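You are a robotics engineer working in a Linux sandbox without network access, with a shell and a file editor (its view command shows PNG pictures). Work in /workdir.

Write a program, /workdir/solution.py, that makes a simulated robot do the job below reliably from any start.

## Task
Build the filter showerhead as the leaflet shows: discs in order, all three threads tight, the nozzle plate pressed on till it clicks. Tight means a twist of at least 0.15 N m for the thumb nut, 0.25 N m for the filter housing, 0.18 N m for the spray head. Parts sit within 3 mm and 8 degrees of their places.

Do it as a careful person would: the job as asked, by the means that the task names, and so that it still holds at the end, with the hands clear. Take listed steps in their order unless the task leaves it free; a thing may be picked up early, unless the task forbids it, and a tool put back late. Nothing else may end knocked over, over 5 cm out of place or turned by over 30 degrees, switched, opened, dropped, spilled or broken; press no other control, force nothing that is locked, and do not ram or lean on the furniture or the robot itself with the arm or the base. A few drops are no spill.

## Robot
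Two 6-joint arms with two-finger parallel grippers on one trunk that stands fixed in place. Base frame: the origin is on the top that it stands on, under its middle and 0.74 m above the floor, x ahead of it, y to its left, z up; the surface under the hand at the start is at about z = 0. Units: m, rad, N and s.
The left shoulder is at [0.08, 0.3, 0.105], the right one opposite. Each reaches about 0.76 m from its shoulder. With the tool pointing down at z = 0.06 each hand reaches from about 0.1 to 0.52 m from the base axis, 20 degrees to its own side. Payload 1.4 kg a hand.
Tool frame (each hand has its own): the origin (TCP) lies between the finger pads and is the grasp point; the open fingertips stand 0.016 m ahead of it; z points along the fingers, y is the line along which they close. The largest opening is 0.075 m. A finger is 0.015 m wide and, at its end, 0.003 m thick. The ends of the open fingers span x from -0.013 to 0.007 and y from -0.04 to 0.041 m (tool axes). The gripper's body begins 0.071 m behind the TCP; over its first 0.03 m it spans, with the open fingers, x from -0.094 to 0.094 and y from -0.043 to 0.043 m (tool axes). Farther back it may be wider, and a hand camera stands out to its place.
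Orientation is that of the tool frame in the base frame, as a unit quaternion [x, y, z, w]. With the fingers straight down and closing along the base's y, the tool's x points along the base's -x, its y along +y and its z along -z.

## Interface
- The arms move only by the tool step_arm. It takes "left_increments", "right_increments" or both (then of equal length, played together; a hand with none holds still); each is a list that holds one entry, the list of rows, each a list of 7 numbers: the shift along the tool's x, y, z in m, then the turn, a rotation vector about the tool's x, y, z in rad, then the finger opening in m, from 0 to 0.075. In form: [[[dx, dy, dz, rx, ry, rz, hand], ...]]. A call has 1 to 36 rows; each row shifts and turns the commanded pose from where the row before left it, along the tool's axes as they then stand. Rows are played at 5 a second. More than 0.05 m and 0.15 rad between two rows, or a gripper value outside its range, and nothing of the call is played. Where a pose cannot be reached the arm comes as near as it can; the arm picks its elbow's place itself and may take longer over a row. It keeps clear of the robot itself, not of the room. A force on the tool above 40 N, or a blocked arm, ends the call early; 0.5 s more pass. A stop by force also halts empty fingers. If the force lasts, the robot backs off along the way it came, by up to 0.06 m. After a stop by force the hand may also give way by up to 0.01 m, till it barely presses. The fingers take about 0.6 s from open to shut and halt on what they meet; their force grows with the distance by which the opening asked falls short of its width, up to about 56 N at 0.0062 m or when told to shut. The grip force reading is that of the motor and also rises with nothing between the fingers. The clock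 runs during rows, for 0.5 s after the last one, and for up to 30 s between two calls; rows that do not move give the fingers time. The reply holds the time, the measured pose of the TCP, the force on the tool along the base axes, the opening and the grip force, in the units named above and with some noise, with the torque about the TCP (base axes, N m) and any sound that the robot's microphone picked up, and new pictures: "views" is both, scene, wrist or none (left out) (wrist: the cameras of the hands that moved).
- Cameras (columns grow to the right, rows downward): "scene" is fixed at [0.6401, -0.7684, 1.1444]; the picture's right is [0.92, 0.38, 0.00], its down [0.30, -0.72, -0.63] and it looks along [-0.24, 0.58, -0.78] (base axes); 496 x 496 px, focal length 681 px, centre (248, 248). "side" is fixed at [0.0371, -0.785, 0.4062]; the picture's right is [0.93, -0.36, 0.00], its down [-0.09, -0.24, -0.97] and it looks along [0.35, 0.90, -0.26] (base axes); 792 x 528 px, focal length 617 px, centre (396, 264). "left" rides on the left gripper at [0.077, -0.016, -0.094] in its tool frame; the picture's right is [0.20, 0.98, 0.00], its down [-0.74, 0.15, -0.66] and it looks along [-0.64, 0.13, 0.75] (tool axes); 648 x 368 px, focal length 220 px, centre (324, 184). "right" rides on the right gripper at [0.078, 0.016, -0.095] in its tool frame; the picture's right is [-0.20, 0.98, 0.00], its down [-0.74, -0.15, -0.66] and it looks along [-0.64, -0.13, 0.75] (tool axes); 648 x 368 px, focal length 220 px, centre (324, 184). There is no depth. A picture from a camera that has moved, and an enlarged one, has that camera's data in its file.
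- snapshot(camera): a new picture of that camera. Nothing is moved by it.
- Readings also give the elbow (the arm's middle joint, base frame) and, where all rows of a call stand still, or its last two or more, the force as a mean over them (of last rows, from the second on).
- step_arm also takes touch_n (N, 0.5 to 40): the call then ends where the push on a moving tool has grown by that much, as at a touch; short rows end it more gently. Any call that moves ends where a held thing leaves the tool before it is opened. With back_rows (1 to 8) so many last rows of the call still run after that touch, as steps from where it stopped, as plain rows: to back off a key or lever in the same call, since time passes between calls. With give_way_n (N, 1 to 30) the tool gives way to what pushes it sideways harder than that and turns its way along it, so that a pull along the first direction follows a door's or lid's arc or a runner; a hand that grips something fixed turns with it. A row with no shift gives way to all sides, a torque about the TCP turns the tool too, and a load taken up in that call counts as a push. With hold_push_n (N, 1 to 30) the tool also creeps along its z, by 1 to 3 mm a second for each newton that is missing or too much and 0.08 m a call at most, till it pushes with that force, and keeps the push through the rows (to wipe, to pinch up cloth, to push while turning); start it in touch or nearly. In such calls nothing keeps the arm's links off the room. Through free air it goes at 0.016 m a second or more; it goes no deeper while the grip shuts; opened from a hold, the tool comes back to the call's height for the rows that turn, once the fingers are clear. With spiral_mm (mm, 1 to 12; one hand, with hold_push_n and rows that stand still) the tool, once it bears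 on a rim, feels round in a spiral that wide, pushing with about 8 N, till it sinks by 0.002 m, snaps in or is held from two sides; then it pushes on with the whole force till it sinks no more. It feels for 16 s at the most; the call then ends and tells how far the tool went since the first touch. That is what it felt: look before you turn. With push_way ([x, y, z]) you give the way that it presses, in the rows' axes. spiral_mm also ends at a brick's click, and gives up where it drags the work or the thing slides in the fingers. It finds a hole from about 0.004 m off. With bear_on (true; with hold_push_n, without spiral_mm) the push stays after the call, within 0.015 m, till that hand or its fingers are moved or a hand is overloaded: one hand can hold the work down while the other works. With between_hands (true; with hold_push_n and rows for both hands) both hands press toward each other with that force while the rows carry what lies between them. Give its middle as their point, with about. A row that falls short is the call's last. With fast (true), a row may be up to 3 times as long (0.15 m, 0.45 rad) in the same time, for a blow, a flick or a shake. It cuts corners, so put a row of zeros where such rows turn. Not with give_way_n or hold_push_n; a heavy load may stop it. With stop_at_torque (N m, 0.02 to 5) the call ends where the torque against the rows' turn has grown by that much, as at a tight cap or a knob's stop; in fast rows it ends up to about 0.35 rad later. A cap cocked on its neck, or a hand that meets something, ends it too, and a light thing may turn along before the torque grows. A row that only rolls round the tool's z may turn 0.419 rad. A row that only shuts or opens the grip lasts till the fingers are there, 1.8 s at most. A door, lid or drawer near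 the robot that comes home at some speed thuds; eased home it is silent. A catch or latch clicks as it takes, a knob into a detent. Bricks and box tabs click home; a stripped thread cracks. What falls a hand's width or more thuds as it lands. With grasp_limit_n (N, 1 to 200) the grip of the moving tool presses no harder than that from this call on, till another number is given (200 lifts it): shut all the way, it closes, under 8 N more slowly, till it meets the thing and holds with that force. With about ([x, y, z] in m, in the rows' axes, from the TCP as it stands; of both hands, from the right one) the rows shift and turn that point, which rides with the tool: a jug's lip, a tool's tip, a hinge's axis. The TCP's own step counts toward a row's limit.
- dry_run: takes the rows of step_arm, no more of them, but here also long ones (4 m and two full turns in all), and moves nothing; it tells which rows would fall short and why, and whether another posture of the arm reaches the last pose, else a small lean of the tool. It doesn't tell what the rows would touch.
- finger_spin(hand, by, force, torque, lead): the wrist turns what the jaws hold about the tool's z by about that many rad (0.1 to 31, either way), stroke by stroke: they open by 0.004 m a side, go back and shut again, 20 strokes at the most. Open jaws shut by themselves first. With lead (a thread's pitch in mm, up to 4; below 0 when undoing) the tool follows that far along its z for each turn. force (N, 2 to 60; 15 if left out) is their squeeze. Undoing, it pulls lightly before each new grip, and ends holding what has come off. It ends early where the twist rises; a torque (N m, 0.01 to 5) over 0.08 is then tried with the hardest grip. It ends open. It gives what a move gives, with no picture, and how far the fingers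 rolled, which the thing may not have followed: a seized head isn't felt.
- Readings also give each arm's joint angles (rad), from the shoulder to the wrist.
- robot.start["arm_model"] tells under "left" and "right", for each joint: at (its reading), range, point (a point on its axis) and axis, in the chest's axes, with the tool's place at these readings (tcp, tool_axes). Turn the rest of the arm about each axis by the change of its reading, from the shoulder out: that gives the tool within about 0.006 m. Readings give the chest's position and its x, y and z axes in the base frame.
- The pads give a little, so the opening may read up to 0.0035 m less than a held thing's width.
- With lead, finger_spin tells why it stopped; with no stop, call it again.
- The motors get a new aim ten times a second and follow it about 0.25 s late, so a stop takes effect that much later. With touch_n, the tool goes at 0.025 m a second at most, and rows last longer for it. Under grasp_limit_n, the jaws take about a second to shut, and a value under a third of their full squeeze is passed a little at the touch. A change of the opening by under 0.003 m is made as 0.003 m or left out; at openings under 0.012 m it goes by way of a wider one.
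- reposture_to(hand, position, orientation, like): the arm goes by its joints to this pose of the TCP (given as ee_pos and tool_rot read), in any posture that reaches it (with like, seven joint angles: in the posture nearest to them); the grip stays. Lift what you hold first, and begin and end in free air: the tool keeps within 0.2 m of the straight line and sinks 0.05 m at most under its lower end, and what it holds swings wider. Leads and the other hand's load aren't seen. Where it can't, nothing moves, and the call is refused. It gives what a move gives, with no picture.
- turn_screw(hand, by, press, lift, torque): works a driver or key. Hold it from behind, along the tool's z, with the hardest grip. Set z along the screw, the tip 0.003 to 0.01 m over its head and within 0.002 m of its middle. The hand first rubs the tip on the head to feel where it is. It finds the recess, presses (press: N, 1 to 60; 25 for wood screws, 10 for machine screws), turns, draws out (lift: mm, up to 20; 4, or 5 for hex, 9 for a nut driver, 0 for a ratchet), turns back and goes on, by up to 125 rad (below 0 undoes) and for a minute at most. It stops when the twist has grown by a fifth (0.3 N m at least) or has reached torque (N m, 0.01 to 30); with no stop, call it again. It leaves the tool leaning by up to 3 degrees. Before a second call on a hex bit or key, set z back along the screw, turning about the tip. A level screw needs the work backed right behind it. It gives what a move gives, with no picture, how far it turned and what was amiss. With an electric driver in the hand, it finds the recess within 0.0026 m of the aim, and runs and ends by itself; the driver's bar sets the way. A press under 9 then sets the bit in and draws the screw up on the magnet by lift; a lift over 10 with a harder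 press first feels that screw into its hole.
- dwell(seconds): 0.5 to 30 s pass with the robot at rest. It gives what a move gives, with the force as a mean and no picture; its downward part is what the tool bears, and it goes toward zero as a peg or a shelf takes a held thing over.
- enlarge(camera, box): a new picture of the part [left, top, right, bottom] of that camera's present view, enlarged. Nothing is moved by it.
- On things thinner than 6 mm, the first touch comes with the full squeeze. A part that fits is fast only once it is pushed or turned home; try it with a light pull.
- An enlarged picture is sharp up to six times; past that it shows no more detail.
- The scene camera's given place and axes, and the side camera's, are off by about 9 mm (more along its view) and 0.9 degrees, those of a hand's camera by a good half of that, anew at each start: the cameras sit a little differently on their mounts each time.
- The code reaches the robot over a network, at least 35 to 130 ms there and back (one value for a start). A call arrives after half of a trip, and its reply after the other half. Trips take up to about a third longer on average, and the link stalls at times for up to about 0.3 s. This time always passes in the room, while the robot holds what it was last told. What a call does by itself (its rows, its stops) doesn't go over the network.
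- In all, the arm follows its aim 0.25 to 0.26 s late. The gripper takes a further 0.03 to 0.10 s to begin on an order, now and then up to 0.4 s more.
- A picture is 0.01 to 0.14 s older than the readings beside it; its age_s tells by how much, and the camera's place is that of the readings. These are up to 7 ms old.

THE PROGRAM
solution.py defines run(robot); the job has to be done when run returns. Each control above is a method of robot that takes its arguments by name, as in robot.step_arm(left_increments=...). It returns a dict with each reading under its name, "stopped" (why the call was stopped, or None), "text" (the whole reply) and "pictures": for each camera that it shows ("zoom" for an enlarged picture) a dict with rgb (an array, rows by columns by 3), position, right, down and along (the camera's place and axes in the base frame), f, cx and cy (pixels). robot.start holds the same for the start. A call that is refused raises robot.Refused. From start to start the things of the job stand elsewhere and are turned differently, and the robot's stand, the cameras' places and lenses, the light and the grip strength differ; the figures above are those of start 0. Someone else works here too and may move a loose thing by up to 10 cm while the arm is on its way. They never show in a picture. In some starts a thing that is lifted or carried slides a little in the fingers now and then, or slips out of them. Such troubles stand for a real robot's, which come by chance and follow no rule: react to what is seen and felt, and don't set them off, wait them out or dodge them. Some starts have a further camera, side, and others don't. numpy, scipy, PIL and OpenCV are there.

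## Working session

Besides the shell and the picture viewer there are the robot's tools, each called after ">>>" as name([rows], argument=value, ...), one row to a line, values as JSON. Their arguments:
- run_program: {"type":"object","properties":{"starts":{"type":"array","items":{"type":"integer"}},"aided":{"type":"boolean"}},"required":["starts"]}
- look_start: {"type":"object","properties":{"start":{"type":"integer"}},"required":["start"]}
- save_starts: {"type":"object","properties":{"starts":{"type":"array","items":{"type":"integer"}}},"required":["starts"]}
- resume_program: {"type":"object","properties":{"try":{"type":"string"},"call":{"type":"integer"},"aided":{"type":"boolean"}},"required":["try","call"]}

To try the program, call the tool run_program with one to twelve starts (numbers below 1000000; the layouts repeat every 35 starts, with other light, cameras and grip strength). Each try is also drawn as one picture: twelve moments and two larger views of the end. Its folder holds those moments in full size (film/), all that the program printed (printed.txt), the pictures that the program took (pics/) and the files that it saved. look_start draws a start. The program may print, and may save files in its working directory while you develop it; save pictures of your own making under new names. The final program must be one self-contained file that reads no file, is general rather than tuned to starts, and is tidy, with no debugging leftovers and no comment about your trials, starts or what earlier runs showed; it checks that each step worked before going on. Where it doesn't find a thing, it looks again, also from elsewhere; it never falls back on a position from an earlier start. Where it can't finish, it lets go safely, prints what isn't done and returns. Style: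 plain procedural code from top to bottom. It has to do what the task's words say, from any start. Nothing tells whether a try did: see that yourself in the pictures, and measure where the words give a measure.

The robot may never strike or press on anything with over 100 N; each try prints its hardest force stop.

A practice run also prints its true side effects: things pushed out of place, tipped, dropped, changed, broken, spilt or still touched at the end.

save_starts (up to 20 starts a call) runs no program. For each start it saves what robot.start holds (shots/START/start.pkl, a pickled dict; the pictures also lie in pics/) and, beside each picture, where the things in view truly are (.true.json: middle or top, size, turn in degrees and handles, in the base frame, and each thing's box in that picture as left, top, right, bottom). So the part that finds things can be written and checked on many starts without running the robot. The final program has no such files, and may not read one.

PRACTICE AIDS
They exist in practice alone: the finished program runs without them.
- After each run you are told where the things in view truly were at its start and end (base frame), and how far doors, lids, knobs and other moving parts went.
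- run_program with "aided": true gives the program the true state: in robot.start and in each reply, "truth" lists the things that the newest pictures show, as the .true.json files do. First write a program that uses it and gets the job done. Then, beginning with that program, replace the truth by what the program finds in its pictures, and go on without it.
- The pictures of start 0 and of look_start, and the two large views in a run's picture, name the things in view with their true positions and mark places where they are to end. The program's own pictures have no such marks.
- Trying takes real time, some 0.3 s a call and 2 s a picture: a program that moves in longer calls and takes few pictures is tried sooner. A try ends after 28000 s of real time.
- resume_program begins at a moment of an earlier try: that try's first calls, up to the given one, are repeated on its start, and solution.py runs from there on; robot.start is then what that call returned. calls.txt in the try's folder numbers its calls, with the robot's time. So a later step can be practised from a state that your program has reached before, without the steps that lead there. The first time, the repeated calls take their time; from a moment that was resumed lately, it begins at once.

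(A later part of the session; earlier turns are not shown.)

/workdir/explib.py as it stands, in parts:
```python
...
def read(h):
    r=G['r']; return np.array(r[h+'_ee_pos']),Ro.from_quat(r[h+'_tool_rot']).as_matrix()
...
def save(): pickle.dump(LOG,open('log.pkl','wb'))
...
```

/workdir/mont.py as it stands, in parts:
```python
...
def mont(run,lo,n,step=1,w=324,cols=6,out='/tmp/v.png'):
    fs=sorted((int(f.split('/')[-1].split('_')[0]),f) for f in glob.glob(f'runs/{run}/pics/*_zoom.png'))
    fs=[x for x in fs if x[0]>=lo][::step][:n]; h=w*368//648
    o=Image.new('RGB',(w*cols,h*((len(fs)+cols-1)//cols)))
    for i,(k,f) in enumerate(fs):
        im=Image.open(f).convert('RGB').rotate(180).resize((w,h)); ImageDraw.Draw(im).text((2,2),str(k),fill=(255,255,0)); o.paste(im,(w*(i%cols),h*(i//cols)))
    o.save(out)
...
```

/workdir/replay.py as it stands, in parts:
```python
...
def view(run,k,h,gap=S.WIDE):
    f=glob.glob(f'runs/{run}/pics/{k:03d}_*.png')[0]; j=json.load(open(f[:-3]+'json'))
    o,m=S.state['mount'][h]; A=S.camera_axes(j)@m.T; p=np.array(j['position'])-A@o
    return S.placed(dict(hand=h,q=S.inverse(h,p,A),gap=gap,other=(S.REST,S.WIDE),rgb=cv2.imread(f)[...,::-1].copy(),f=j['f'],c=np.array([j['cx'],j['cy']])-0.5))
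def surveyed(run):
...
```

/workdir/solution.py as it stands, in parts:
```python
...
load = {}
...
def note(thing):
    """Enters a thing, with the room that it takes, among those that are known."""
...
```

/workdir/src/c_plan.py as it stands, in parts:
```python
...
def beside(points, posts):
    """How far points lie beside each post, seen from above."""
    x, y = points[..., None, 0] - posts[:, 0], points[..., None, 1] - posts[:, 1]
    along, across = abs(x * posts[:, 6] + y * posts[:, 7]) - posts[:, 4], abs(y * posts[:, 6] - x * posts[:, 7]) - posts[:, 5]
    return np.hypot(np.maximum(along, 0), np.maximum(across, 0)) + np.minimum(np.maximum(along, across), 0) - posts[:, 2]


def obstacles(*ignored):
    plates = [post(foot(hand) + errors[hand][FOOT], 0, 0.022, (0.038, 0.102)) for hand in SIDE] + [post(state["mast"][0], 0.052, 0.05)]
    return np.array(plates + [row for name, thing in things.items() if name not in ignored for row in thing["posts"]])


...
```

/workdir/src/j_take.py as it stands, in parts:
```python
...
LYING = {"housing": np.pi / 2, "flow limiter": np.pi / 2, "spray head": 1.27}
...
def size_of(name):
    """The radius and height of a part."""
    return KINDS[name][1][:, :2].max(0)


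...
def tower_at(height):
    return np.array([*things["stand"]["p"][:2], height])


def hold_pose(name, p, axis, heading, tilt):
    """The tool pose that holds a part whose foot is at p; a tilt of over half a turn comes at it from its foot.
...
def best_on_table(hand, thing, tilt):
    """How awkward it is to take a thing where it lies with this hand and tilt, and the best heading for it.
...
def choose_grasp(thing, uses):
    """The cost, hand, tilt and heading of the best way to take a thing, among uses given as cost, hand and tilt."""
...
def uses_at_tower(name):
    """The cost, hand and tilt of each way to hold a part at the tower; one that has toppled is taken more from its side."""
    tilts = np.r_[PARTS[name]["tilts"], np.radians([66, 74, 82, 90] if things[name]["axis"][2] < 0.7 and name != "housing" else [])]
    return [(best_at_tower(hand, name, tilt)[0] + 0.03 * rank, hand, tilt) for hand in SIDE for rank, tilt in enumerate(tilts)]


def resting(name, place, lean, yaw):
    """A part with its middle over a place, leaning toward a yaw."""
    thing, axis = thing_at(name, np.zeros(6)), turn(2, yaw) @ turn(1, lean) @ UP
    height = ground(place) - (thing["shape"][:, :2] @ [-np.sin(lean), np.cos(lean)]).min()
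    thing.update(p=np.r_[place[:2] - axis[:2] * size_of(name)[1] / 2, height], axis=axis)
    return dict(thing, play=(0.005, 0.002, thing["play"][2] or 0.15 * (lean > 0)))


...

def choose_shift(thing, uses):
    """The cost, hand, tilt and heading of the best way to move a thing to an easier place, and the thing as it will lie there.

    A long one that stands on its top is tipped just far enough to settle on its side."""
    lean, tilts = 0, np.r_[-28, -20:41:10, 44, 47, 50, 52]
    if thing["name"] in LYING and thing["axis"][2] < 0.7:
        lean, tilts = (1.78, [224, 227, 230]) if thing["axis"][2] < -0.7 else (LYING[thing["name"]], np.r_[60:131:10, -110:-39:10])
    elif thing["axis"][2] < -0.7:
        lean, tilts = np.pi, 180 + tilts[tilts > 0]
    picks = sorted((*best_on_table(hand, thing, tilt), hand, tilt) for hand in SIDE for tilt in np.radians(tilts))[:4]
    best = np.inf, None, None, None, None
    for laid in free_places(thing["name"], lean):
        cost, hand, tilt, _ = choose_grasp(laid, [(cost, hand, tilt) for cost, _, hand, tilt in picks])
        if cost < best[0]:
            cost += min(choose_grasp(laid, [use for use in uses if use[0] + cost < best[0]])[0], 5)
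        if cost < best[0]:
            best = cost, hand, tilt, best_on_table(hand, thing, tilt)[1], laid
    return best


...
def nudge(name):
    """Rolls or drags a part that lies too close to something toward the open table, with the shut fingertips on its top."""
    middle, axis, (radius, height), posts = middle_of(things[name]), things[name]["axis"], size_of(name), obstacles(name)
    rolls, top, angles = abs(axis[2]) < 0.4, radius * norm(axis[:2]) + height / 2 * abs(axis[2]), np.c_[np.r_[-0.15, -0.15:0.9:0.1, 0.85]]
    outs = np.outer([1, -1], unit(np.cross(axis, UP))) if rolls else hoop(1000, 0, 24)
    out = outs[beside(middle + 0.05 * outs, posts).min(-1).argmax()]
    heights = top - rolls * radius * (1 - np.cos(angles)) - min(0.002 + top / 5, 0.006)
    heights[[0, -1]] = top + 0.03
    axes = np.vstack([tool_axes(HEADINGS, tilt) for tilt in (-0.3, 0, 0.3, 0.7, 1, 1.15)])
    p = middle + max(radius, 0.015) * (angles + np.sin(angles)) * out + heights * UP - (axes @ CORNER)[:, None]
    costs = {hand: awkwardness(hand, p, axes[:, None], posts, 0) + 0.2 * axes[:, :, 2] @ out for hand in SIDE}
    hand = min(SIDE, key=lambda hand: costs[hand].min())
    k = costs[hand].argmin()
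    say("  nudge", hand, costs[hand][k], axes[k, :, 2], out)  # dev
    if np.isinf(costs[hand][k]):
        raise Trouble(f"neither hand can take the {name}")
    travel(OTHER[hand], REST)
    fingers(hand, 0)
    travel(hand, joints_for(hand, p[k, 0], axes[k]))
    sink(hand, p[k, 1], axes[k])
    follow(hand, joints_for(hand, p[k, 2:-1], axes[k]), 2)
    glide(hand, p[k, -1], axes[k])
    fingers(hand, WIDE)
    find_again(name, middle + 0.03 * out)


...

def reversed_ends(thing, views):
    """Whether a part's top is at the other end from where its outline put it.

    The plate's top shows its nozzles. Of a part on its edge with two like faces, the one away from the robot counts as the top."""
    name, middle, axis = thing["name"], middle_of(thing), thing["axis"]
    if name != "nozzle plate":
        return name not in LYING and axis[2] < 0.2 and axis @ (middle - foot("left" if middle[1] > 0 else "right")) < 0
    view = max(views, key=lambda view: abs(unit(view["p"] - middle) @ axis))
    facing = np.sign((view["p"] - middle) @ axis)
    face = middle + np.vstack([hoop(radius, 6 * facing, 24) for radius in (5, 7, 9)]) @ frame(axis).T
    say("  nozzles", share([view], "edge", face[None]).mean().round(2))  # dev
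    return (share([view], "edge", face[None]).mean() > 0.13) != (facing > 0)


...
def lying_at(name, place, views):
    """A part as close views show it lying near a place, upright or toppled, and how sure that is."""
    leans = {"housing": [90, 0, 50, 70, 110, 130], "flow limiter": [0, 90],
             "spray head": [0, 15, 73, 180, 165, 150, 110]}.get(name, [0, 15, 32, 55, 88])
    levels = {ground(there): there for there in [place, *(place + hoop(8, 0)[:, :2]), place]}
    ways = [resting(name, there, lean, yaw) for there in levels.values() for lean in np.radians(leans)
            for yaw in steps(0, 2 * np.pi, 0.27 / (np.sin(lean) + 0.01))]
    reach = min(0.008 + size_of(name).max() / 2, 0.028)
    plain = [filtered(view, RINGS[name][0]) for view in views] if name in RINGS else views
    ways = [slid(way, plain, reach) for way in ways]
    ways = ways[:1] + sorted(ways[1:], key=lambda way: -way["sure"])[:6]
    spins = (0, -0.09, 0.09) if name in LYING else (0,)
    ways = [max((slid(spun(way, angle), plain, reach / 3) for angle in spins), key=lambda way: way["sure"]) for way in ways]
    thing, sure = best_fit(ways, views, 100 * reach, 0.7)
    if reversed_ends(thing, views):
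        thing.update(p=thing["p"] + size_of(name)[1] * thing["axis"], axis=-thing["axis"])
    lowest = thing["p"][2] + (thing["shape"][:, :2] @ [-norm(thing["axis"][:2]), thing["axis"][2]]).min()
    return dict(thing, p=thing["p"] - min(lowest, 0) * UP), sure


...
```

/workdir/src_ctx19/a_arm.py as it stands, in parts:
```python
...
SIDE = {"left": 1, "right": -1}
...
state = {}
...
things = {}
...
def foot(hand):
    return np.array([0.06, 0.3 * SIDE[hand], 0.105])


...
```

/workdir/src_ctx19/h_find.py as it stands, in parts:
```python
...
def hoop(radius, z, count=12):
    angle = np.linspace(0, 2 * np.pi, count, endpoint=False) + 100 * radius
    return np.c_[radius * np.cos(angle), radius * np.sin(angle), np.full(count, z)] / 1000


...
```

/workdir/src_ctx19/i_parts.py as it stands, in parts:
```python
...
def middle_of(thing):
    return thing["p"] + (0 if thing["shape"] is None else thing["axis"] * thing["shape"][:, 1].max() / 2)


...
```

```bash
cd /workdir && cp -r src src_v4 && python - <<'E'
p='src/j_take.py'; s=open(p).read()
def rep(a,b):
    global s
    assert s.count(a)==1,a
    s=s.replace(a,b)
rep('''def reversed_ends(thing, views):
    """Whether a part's top is at the other end from where its outline put it.

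    The plate's top shows its nozzles. Of a part on its edge with two like faces, the one away from the robot counts as the top."""
    name, middle, axis = thing["name"], middle_of(thing), thing["axis"]
    if name != "nozzle plate":
        return name not in LYING and axis[2] < 0.2 and axis @ (middle - foot("left" if middle[1] > 0 else "right")) < 0
''','''def end_for_end(thing):
    return dict(thing, p=thing["p"] + size_of(thing["name"])[1] * thing["axis"], axis=-thing["axis"])


def handiness(thing):
    """Ranks a part on its edge: first by whether a hand can take it with ease, then by how far its top faces away from the robot."""
    cost = min(best_on_table(hand, thing, tilt)[0] for hand in SIDE for tilt in np.radians([40, 50, 66, 74, 82, 90]))
    return np.isfinite(cost), cost < 3, thing["axis"] @ (middle_of(thing) - foot("left" if middle_of(thing)[1] > 0 else "right"))


def reversed_ends(thing, views):
    """Whether a part's top is at the other end from where its outline put it.

    The plate's top shows its nozzles. Of a part on its edge with two like faces, the handier one counts as the top."""
    name, middle, axis = thing["name"], middle_of(thing), thing["axis"]
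    if name != "nozzle plate":
        return name not in LYING and axis[2] < 0.2 and handiness(end_for_end(thing)) > handiness(thing)
''')
rep('''        thing.update(p=thing["p"] + size_of(name)[1] * thing["axis"], axis=-thing["axis"])
''','''        thing = end_for_end(thing)
''')
rep('''    out = outs[beside(middle + 0.05 * outs, posts).min(-1).argmax()]
''','''    out = outs[(np.minimum(beside(middle + 0.05 * outs, posts).min(-1), 0.12) + 0.001 * outs @ (tower_at(0) - middle)).argmax()]
''')
open(p,'w').write(s)
E
python mkfinal.py && python lint.py; cat > /tmp/chk.py <<'E'
import sys,time,glob,os,pickle; sys.path.insert(0,'/workdir')
import numpy as np, solution as S, replay as R
run='113_start1486'; t0=time.time(); R.surveyed(run)
for n in list(S.things):
    if 'disc' in n or 'mesh' in n or n=='seal': S.things.pop(n)
V=[R.view(run,k,'left') for k in (2025,2027)]
t,s=S.lying_at('thumb nut',np.array([0.548,0.635]),V); print(S.middle_of(t).round(4),t['axis'].round(2),s,time.time()-t0)
S.things['thumb nut']=t
S.state['views']=[]
S.share=lambda views,what,around: np.zeros(around.shape[:-1])
uses=S.uses_at_tower('thumb nut')
print(S.choose_grasp(t,uses), time.time()-t0)
r=S.choose_shift(t,uses); print(r[:4], r[4] and r[4]['p'], time.time()-t0)
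print([(d,float(np.round(S.best_on_table('left',t,np.radians(d))[0],2))) for d in range(30,75,4)])
for n in S.PARTS:
    if n not in S.LYING and n!='nozzle plate':
        for lean in (1.4,1.57,1.9,3.0):
            x=S.resting(n,np.array([0.45,0.3]),lean,1.0); S.handiness(x)>S.handiness(S.end_for_end(x))
print('ok',time.time()-t0)
outs=S.hoop(1000,0,24); middle=S.middle_of(t); posts=S.obstacles('thumb nut')
print(outs[(np.minimum(S.beside(middle + 0.05 * outs, posts).min(-1), 0.12) + 0.001 * outs @ (S.tower_at(0) - middle)).argmax()])
E
timeout 100 python /tmp/chk.py; python - <<'E'
import glob
fs=sorted(int(f.split('/')[-1].split('_')[0]) for f in glob.glob('/workdir/runs/113_start1474/pics/*_zoom.png')); print(len(fs),fs[-72:])
import sys; sys.path.insert(0,'/workdir'); import mont; mont.mont('113_start1474',fs[-72],36,2,out='/tmp/v.png')
E
```

```text
2256 lines; longest 142
duplicates []
undefined top z
undefined top side
undefined top y
undefined top radius
checked
[0.5488 0.6353 0.014 ] [0.93 0.36 0.  ] 0.6467231579014079 1.8660266399383545
(inf, None, None, None) 2.0279603004455566
(inf, None, None, None) None 2.0491881370544434
[(30, inf), (34, inf), (38, inf), (42, inf), (46, inf), (50, inf), (54, inf), (58, inf), (62, inf), (66, inf), (70, inf), (74, inf)]
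123 [578, 581, 582, 608, 614, 618, 631, 632, 657, 662, 665, 695, 699, 711, 712, 717, 718, 954, 959, 962, 997, 999, 1016, 1017, 1022, 1023, 1165, 1170, 1172, 1188, 1189, 1192, 1193, 1213, 1218, 1222, 1235, 1236, 1240, 1241, 1263, 1269, 1274, 1280, 1283, 1286, 1288, 1291, 1293, 1296, 1298, 1301, 1303, 1341, 1343, 1348, 1351, 1364, 1365, 1377, 1382, 1405, 1410, 1415, 1429, 1430, 1556, 1561, 1563, 1577, 1578, 1622]
Traceback (most recent call last):
  File "/tmp/chk.py", line 18, in <module>
    x=S.resting(n,np.array([0.45,0.3]),lean,1.0); S.handiness(x)>S.handiness(S.end_for_end(x))
                                                  ~~~~~~~~~~~^^^
  File "/workdir/solution.py", line 1695, in handiness
    cost = min(best_on_table(hand, thing, tilt)[0] for hand in SIDE for tilt in np.radians([40, 50, 66, 74, 82, 90]))
  File "/workdir/solution.py", line 1695, in <genexpr>
    cost = min(best_on_table(hand, thing, tilt)[0] for hand in SIDE for tilt in np.radians([40, 50, 66, 74, 82, 90]))
               ~~~~~~~~~~~~~^^^^^^^^^^^^^^^^^^^
  File "/workdir/solution.py", line 1405, in best_on_table
    cost = way_costs(hand, name, p, axes).min(-1) + 4 * abs(axes[:, 2, 1]) + 0.2 * (tilt < 0)
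           ~~~~~~~~~^^^^^^^^^^^^^^^^^^^^^
  File "/workdir/solution.py", line 1366, in way_costs
    return awkwardness(hand, ways_up(hand, p), axes[..., None, None, :, :], obstacles(name), gap_for(name)) + [0, 0.5]
                                                                            ~~~~~~~~~^^^^^^
  File "/workdir/solution.py", line 375, in obstacles
    return np.array(plates + [row for name, thing in things.items() if name not in ignored for row in thing["posts"]])
                                                                                                      ~~~~~^^^^^^^^^
KeyError: 'posts'
```

View /tmp/v.png

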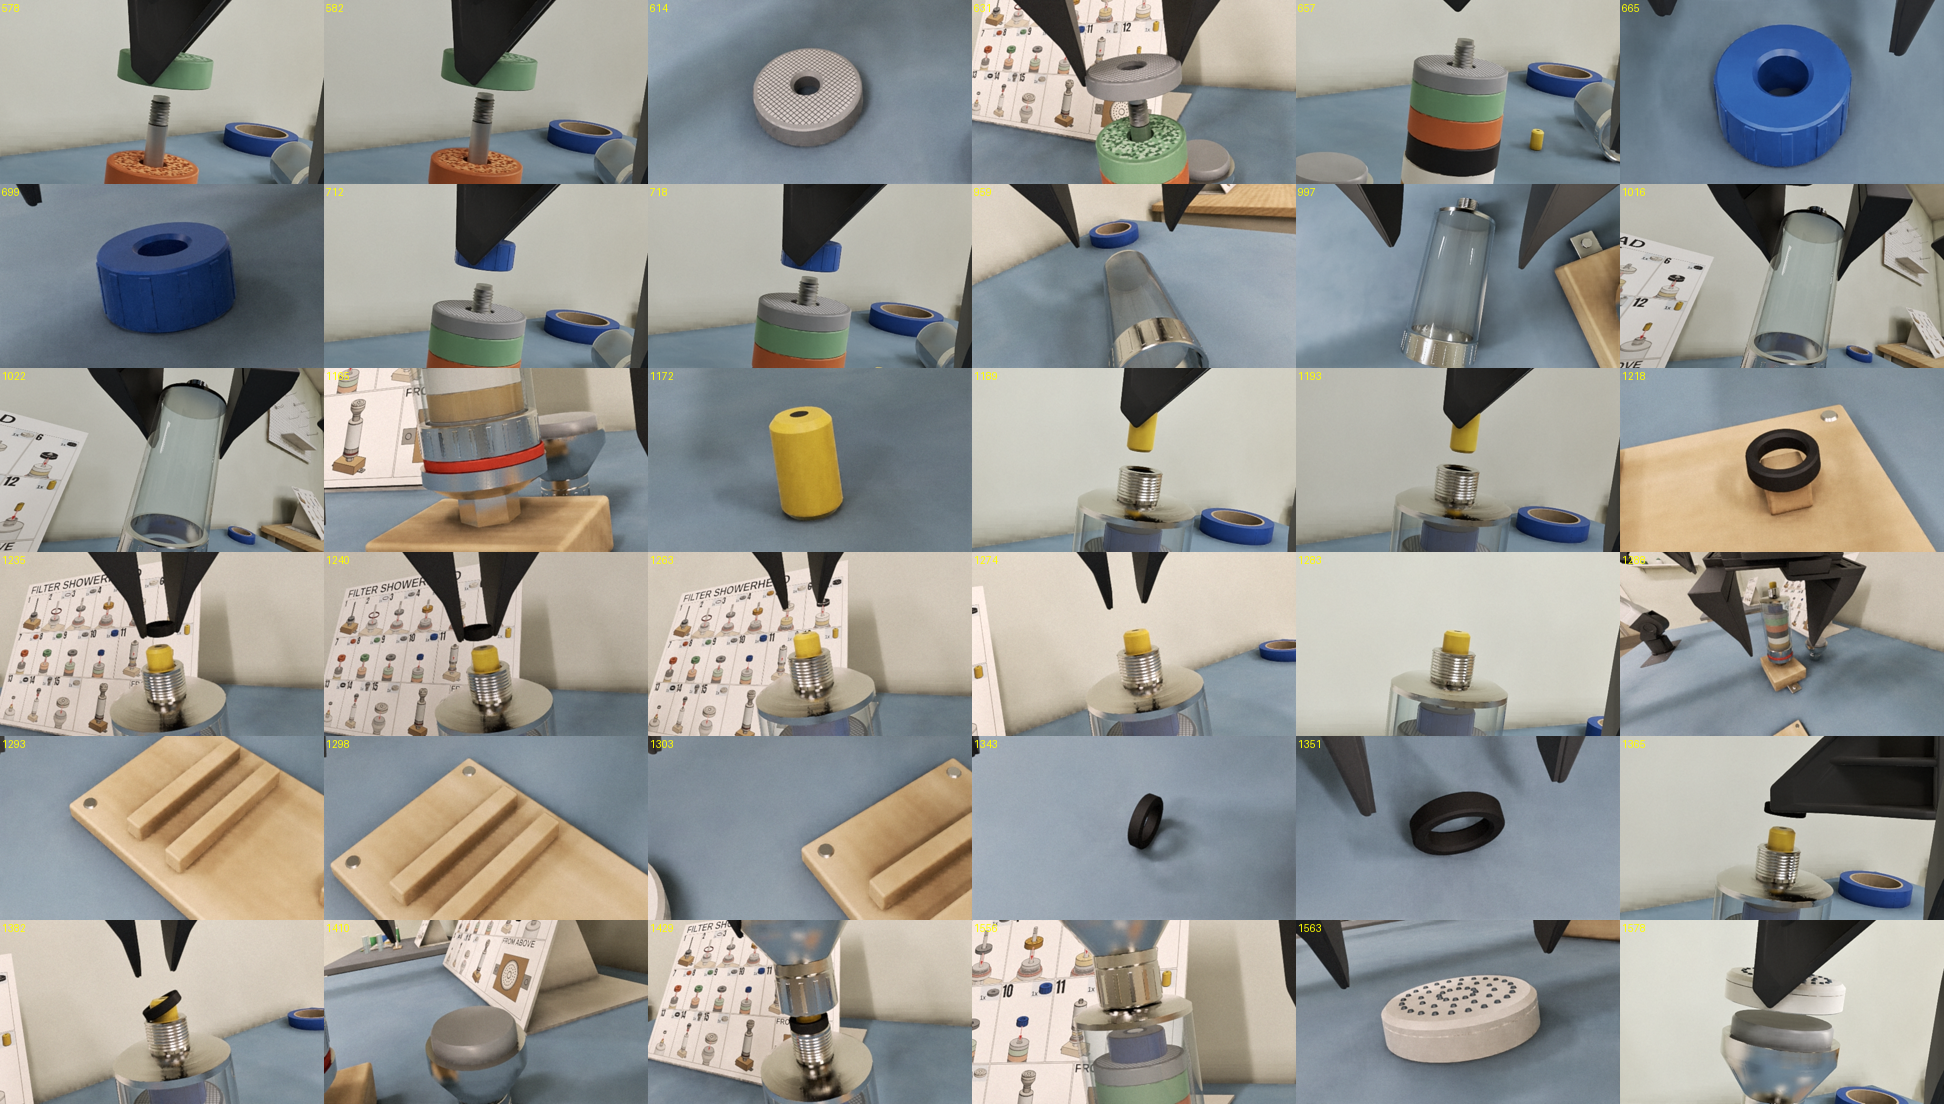

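```bash
cd /workdir && cp src_v4/j_take.py src/j_take.py && python - <<'E'
p='src/j_take.py'; s=open(p).read()
def rep(a,b):
    global s
    assert s.count(a)==1,a
    s=s.replace(a,b)
rep('def choose_shift(thing, uses):','def choose_shift(thing, uses, on_edge=False):')
rep('''    A long one that stands on its top is tipped just far enough to settle on its side."""
    lean, tilts = 0, np.r_[-28, -20:41:10, 44, 47, 50, 52]
''','''    A long one that stands on its top is tipped just far enough to settle on its side.
    A flat one that stands on its edge stays so if it cannot be laid flat."""
    lean, tilts = (np.pi / 2, np.r_[95:141:5]) if on_edge else (0, np.r_[-28, -20:41:10, 44, 47, 50, 52])
''')
rep('''            best = cost, hand, tilt, best_on_table(hand, thing, tilt)[1], laid
    return best
''','''            best = cost, hand, tilt, best_on_table(hand, thing, tilt)[1], laid
    return choose_shift(thing, uses, True) if np.isinf(best[0]) and lean == 0 and thing["axis"][2] < 0.2 else best
''')
rep('''    out = outs[beside(middle + 0.05 * outs, posts).min(-1).argmax()]
''','''    out = outs[(np.minimum(beside(middle + 0.05 * outs, posts).min(-1), 0.12) + 0.001 * outs @ (tower_at(0) - middle)).argmax()]
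''')
open(p,'w').write(s)
E
python mkfinal.py && python lint.py; cat > /tmp/chk.py <<'E'
import sys,time,glob,os,pickle; sys.path.insert(0,'/workdir')
import numpy as np, solution as S, replay as R
run='113_start1486'; t0=time.time(); R.surveyed(run)
keep=dict(S.things)
for n in list(S.things):
    if 'disc' in n or 'mesh' in n or n=='seal': S.things.pop(n)
t=pickle.load(open('/tmp/nut.pkl','rb')); S.note(t)
S.state['views']=[]
S.share=lambda views,what,around: np.zeros(around.shape[:-1])
uses=S.uses_at_tower('thumb nut')
r=S.choose_shift(t,uses); print(r[:4], r[4] and (r[4]['p'],r[4]['axis']), time.time()-t0)
if r[4]:
    p,axes=S.hold_pose('thumb nut',t['p'],t['axis'],r[3],r[2]); print('nut in tool axes',((S.middle_of(t)-p)@axes).round(4),S.CORNER,axes.round(2), p+axes@S.CORNER)
    S.note(r[4]); print(S.choose_grasp(r[4],S.uses_at_tower('thumb nut')))
    for d in (38,90):
        p,axes=S.hold_pose('thumb nut',t['p'],t['axis'],r[3],np.radians(d)); print(d,((S.middle_of(t)-p)@axes).round(4))
for n in ('washer','clay disc'):
    x=S.resting(n,np.array([0.55,0.6]),1.57,0.5); S.note(x); r=S.choose_shift(x,S.uses_at_tower(n)); print(n,r[:4],time.time()-t0); S.things.pop(n)
outs=S.hoop(1000,0,24); middle=S.middle_of(t); posts=S.obstacles('thumb nut')
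print(outs[(np.minimum(S.beside(middle + 0.05 * outs, posts).min(-1), 0.12) + 0.001 * outs @ (S.tower_at(0) - middle)).argmax()])
E
timeout 100 python /tmp/chk.py; grep -n "^FINGER\|^CORNER\|^TIP" -A2 solution.py | head -20
```

```text
2247 lines; longest 142
duplicates []
undefined top z
undefined top side
undefined top y
undefined top radius
checked
(np.float64(0.23377861635809066), 'left', np.float64(2.2689280275926285), np.float64(0.0)) (array([0.3335, 0.34  , 0.014 ]), array([1.000000e+00, 0.000000e+00, 6.123234e-17])) 2.751985549926758
nut in tool axes [-0.0025  0.      0.0093] [0.007 0.    0.016] [[-0.72 -0.35  0.6 ]
 [-0.27  0.94  0.22]
 [-0.64  0.   -0.77]] [0.54597246 0.63423589 0.00279842]
(np.float64(0.22025094499318046), 'left', np.float64(1.5707963267948966), np.float64(0.0))
38 [0.0063 0.     0.0127]
90 [0.004  0.     0.0103]
washer (np.float64(0.28698400747629116), 'left', np.float64(2.2689280275926285), np.float64(0.0)) 6.264054536819458
clay disc (np.float64(0.22736834079579377), 'left', np.float64(2.356194490192345), np.float64(0.0)) 9.46414065361023
[-0.2931843  -0.95605594  0.        ]
1320:CORNER = np.array([0.007, 0, 0.016])
1321-HEADINGS = np.radians(np.arange(-180, 180, 6))
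1322-
```

```bash
cd /workdir && cp solution.py final_v5.py && diff final_v4.py final_v5.py
```

```text
1452c1452
< def choose_shift(thing, uses):
---
> def choose_shift(thing, uses, on_edge=False):
1455,1456c1455,1457
<     A long one that stands on its top is tipped just far enough to settle on its side."""
<     lean, tilts = 0, np.r_[-28, -20:41:10, 44, 47, 50, 52]
---
>     A long one that stands on its top is tipped just far enough to settle on its side.
>     A flat one that stands on its edge stays so if it cannot be laid flat."""
>     lean, tilts = (np.pi / 2, np.r_[95:141:5]) if on_edge else (0, np.r_[-28, -20:41:10, 44, 47, 50, 52])
1469c1470
<     return best
---
>     return choose_shift(thing, uses, True) if np.isinf(best[0]) and lean == 0 and thing["axis"][2] < 0.2 else best
1641c1642
<     out = outs[beside(middle + 0.05 * outs, posts).min(-1).argmax()]
---
>     out = outs[(np.minimum(beside(middle + 0.05 * outs, posts).min(-1), 0.12) + 0.001 * outs @ (tower_at(0) - middle)).argmax()]
```

>>> run_program(starts=[1510,1516,1522,1528])

```text
start 1510: the program ran to its end; ended at 1987 s after 1232 calls; force stops 0; side effects: none; picture: runs/114_start1510/film.png
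truly, at the start (base frame, m): housing seal middle [0.29, -0.165, 0.02], turned -90.0 degrees; mesh screen middle [0.246, 0.003, 0.004], turned 132.0 degrees; copper filter disc middle [0.337, 0.367, 0.007], turned 33.0 degrees; calcium filter disc middle [0.458, -0.046, 0.007], turned -131.0 degrees; carbon filter disc middle [0.321, 0.213, 0.007], turned -31.0 degrees; clay filter disc middle [0.399, 0.167, 0.007], turned -167.0 degrees; zeolite filter disc middle [0.232, 0.242, 0.007], turned 163.0 degrees; mesh screen middle [0.399, 0.289, 0.004], turned 11.0 degrees; flow limiter middle [0.296, -0.37, 0.01], turned 5.0 degrees; rubber washer middle [0.282, -0.233, 0.016], turned -83.0 degrees; thumb nut middle [0.483, 0.194, 0.007], turned 160.0 degrees; filter housing middle [0.576, -0.175, 0.029], turned 85.0 degrees; spray head middle [0.45, -0.27, 0.031], turned -165.0 degrees; nozzle plate middle [0.393, -0.376, 0.007], turned 51.0 degrees; leaflet middle [0.643, 0.159, 0.133], turned -86.0 degrees; masking tape middle [0.68, -0.56, 0.013], turned -95.0 degrees
truly, at the end (base frame, m): housing seal middle [0.359, 0.0, 0.063], turned -48.0 degrees; mesh screen middle [0.361, 0.0, 0.151], turned -175.0 degrees; copper filter disc middle [0.36, -0.001, 0.088], turned -24.0 degrees; calcium filter disc middle [0.36, -0.001, 0.101], turned -177.0 degrees; carbon filter disc middle [0.36, 0.0, 0.114], turned -62.0 degrees; clay filter disc middle [0.36, -0.001, 0.127], turned 162.0 degrees; zeolite filter disc middle [0.36, 0.0, 0.14], turned -168.0 degrees; mesh screen middle [0.36, -0.001, 0.078], turned -94.0 degrees; flow limiter middle [0.36, 0.0, 0.195], turned 72.0 degrees; rubber washer middle [0.36, 0.0, 0.198], turned -30.0 degrees; thumb nut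 middle [0.36, 0.0, 0.161], turned 118.0 degrees; filter housing middle [0.36, 0.0, 0.131], turned 149.0 degrees; spray head middle [0.36, 0.0, 0.214], turned -169.0 degrees; nozzle plate middle [0.36, 0.0, 0.243], turned 105.0 degrees; leaflet middle [0.643, 0.159, 0.133], turned -86.0 degrees

start 1516: the program ran to its end; ended at 2202 s after 1295 calls; force stops 0; side effects: none; picture: runs/114_start1516/film.png
truly, at the start (base frame, m): housing seal middle [0.34, -0.115, 0.02], turned -90.0 degrees; mesh screen middle [0.289, 0.281, 0.004], turned 131.0 degrees; copper filter disc middle [0.5, 0.112, 0.007], turned -95.0 degrees; calcium filter disc middle [0.483, -0.094, 0.007], turned -154.0 degrees; carbon filter disc middle [0.385, 0.418, 0.007], turned -93.0 degrees; clay filter disc middle [0.518, 0.376, 0.007], turned 21.0 degrees; zeolite filter disc middle [0.342, 0.193, 0.007], turned -12.0 degrees; mesh screen middle [0.233, 0.074, 0.004], turned -66.0 degrees; flow limiter middle [0.423, -0.103, 0.01], turned 35.0 degrees; rubber washer middle [0.34, -0.18, 0.02], turned -90.0 degrees; thumb nut middle [0.503, 0.222, 0.007], turned 62.0 degrees; filter housing middle [0.35, -0.356, 0.029], turned -175.0 degrees; spray head middle [0.522, 0.003, 0.031], turned 173.0 degrees; nozzle plate middle [0.532, -0.344, 0.007], turned -102.0 degrees; leaflet middle [0.707, 0.242, 0.133], turned -92.0 degrees; masking tape middle [0.73, -0.51, 0.013], turned -95.0 degrees
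truly, at the end (base frame, m): housing seal middle [0.41, 0.05, 0.063], turned -48.0 degrees; mesh screen middle [0.41, 0.05, 0.078], turned 76.0 degrees; copper filter disc middle [0.41, 0.05, 0.088], turned -43.0 degrees; calcium filter disc middle [0.41, 0.05, 0.101], turned -147.0 degrees; carbon filter disc middle [0.41, 0.049, 0.114], turned -149.0 degrees; clay filter disc middle [0.41, 0.05, 0.127], turned -25.0 degrees; zeolite filter disc middle [0.41, 0.049, 0.14], turned -31.0 degrees; mesh screen middle [0.41, 0.049, 0.151], turned -54.0 degrees; thumb nut middle [0.41, 0.05, 0.161], turned 23.0 degrees; filter housing middle [0.41, 0.05, 0.131], turned 133.0 degrees; spray head middle [0.41, 0.05, 0.214], turned 147.0 degrees; nozzle plate middle [0.41, 0.05, 0.243], turned -55.0 degrees

start 1522: the program ran to its end; ended at 2354 s after 1429 calls; force stops 0; side effects: none; picture: runs/114_start1522/film.png
truly, at the start (base frame, m): housing seal middle [0.34, -0.215, 0.02], turned -90.0 degrees; mesh screen middle [0.511, 0.171, 0.004], turned 130.0 degrees; copper filter disc middle [0.511, 0.045, 0.007], turned -20.0 degrees; calcium filter disc middle [0.263, 0.111, 0.007], turned 51.0 degrees; carbon filter disc middle [0.513, -0.033, 0.007], turned 51.0 degrees; clay filter disc middle [0.391, 0.17, 0.007], turned -76.0 degrees; zeolite filter disc middle [0.458, 0.268, 0.007], turned -1.0 degrees; mesh screen middle [0.211, 0.324, 0.004], turned -85.0 degrees; flow limiter middle [0.459, -0.363, 0.01], turned -134.0 degrees; rubber washer middle [0.352, -0.28, 0.016], turned -95.0 degrees; thumb nut middle [0.416, 0.059, 0.007], turned -62.0 degrees; filter housing middle [0.551, -0.188, 0.029], turned 170.0 degrees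; spray head middle [0.273, -0.013, 0.031], turned -75.0 degrees; nozzle plate middle [0.223, -0.393, 0.007], turned 36.0 degrees; leaflet middle [0.713, 0.202, 0.133], turned -89.0 degrees
truly, at the end (base frame, m): housing seal middle [0.41, -0.05, 0.063], turned -56.0 degrees; mesh screen middle [0.411, -0.049, 0.078], turned 118.0 degrees; copper filter disc middle [0.411, -0.05, 0.088], turned -2.0 degrees; calcium filter disc middle [0.411, -0.05, 0.101], turned 32.0 degrees; carbon filter disc middle [0.41, -0.051, 0.114], turned 86.0 degrees; clay filter disc middle [0.41, -0.051, 0.127], turned -101.0 degrees; zeolite filter disc middle [0.41, -0.051, 0.14], turned -34.0 degrees; mesh screen middle [0.409, -0.05, 0.151], turned -172.0 degrees; flow limiter middle [0.41, -0.05, 0.195], turned -64.0 degrees; thumb nut middle [0.41, -0.05, 0.161], turned -75.0 degrees; filter housing middle [0.41, -0.05, 0.131], turned 128.0 degrees; spray head middle [0.41, -0.05, 0.214], turned -112.0 degrees; nozzle plate middle [0.41, -0.05, 0.243], turned 161.0 degrees

start 1528: the program ran to its end; ended at 2069 s after 1296 calls; force stops 0; side effects: none; picture: runs/114_start1528/film.png
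truly, at the start (base frame, m): housing seal middle [0.338, -0.217, 0.02], turned -89.0 degrees; mesh screen middle [0.281, 0.196, 0.004], turned 170.0 degrees; copper filter disc middle [0.391, 0.22, 0.007], turned -18.0 degrees; calcium filter disc middle [0.223, 0.298, 0.007], turned -141.0 degrees; carbon filter disc middle [0.29, 0.07, 0.007], turned -129.0 degrees; clay filter disc middle [0.376, 0.138, 0.007], turned 124.0 degrees; zeolite filter disc middle [0.456, -0.193, 0.007], turned 177.0 degrees; mesh screen middle [0.474, 0.125, 0.004], turned -62.0 degrees; flow limiter middle [0.308, -0.015, 0.01], turned -79.0 degrees; rubber washer middle [0.34, -0.28, 0.02], turned -90.0 degrees; thumb nut middle [0.479, 0.037, 0.007], turned -37.0 degrees; filter housing middle [0.417, -0.421, 0.029], turned 172.0 degrees; spray head middle [0.454, -0.294, 0.031], turned 107.0 degrees; nozzle plate middle [0.237, -0.027, 0.007], turned 61.0 degrees; leaflet middle [0.683, 0.204, 0.133], turned -93.0 degrees
truly, at the end (base frame, m): housing seal middle [0.41, -0.051, 0.063], turned -56.0 degrees; mesh screen middle [0.411, -0.05, 0.151], turned 134.0 degrees; copper filter disc middle [0.41, -0.051, 0.088], turned -67.0 degrees; calcium filter disc middle [0.411, -0.05, 0.101], turned 111.0 degrees; carbon filter disc middle [0.411, -0.05, 0.114], turned -135.0 degrees; clay filter disc middle [0.41, -0.05, 0.127], turned 92.0 degrees; zeolite filter disc middle [0.411, -0.05, 0.14], turned 138.0 degrees; mesh screen middle [0.411, -0.051, 0.078], turned -80.0 degrees; flow limiter middle [0.409, -0.05, 0.195], turned -101.0 degrees; rubber washer middle [0.409, -0.05, 0.198], turned -52.0 degrees; thumb nut middle [0.41, -0.05, 0.161], turned -39.0 degrees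; filter housing middle [0.41, -0.05, 0.131], turned 134.0 degrees; spray head middle [0.41, -0.05, 0.214], turned 128.0 degrees; nozzle plate middle [0.41, -0.05, 0.243], turned 37.0 degrees
```

```bash
cd /workdir && python - <<'E'
import glob
from PIL import Image,ImageDraw
runs=['113_start1474','113_start1504','114_start1516','114_start1522']; w,h=400,227
o=Image.new('RGB',(5*w,4*h))
for r,run in enumerate(runs):
    fs=sorted((int(f.split('/')[-1].split('_')[0]),f) for f in glob.glob(f'runs/{run}/pics/*_zoom.png'))
    g=max(i for i in range(len(fs)-1) if fs[i+1][0]-fs[i][0]>90)
    for c,i in enumerate((g-3,g-1,g,g+1,len(fs)-1)):
        im=Image.open(fs[i][1]).convert('RGB').rotate(180).resize((w,h)); ImageDraw.Draw(im).text((2,2),f'{run} {fs[i][0]}',fill=(255,0,0)); o.paste(im,(c*w,r*h))
o.save('/tmp/v.png')
E
cmp solution.py final_v5.py && echo same; grep -nE "open\(|pickle|imwrite|imread|truth|# dev|say\(|trace\(|time\.sleep|start [0-9]|TODO" solution.py; grep -nE "^(import|from) " solution.py; sed -n 1,12p solution.py; sed -n '/^def run/,$p' solution.py
```

```text
same
8:from functools import partial
10:import cv2
11:import numpy as np
12:from scipy.optimize import least_squares, linear_sum_assignment
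13:from scipy.spatial.distance import cdist
14:from scipy.spatial.transform import Rotation
"""Builds the filter showerhead.

The hands' cameras find the parts and show how the soft arms really stand. Each part is then picked up, measured in the
fingers over the tower (the stand with all that is built on it), lowered, pushed, screwed or pressed home, and checked
before the next one is taken. A part that is moved or slips away is looked for and fetched again.
"""

from functools import partial

import cv2
import numpy as np
from scipy.optimize import least_squares, linear_sum_assignment
def run(robot):
    begin(robot)
    try:
        survey()
        assemble()
    except (Trouble, robot.Refused) as trouble:
        print(f"Stopped: {trouble}. Not done: {', '.join(name for name in PARTS if name not in built)}.")
    try:
        empty_hands()
    except (Trouble, robot.Refused) as trouble:
        print(f"The hands are not clear: {trouble}.")
```

View /tmp/v.png

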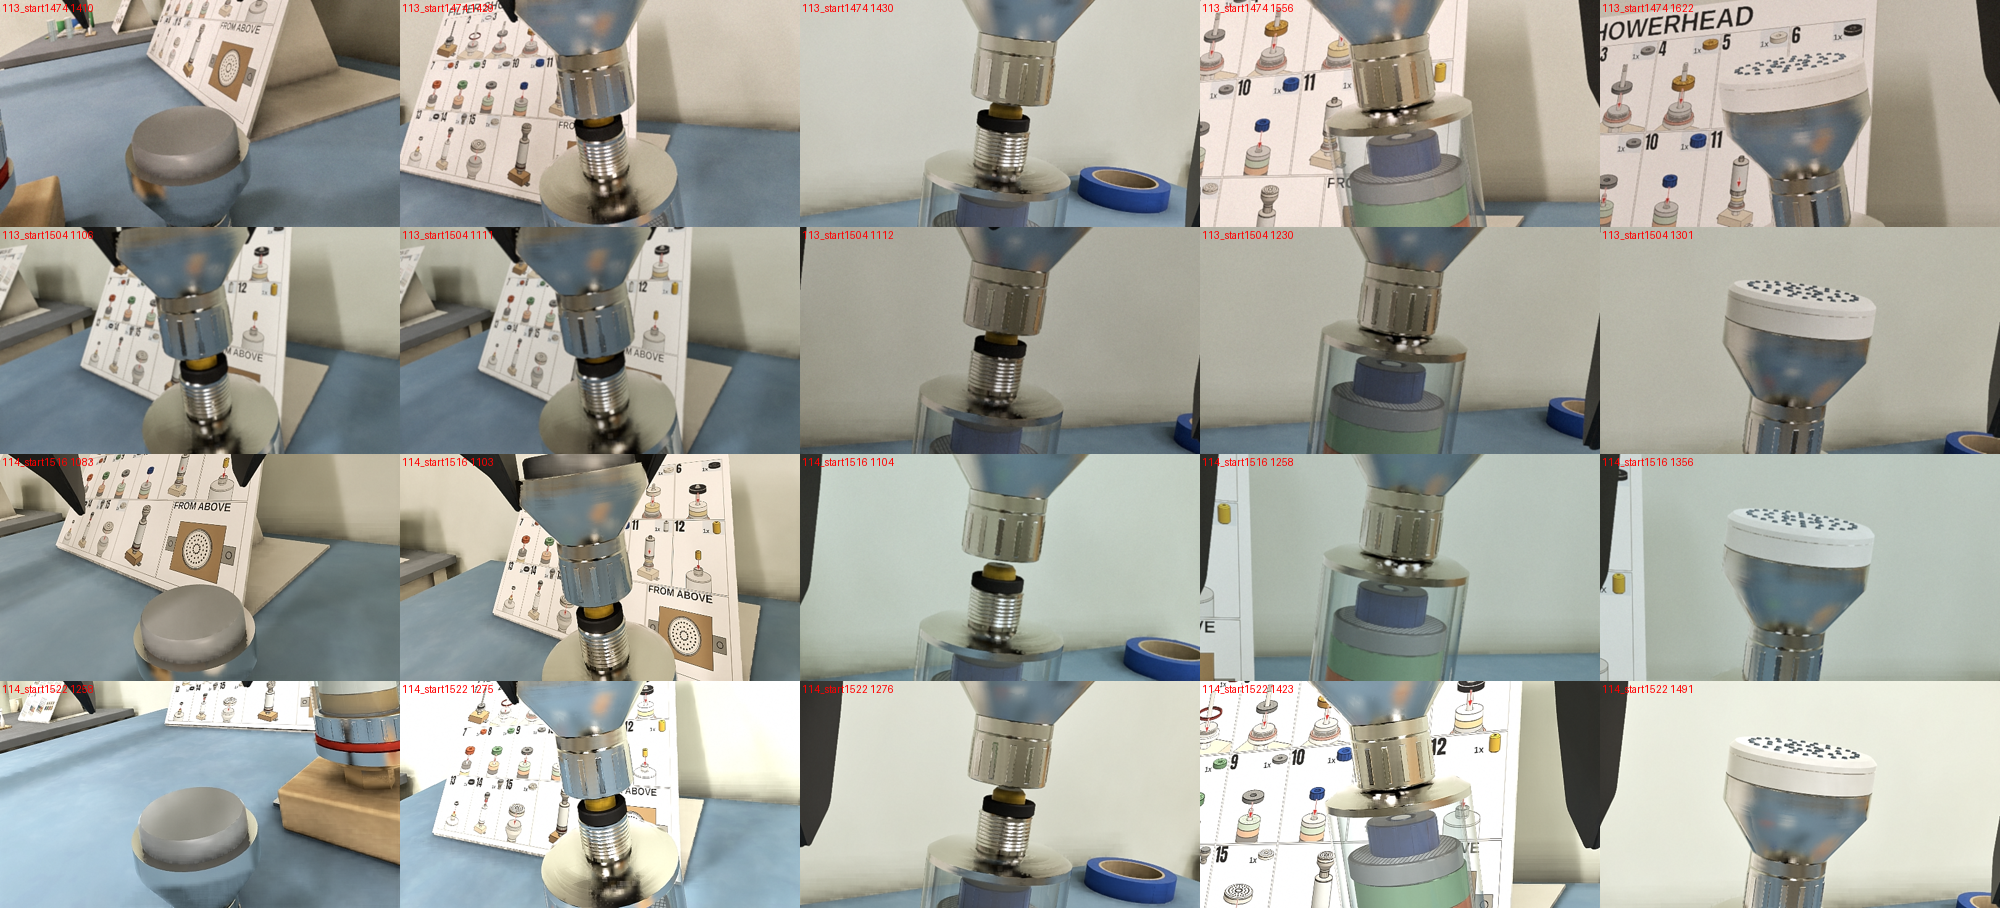

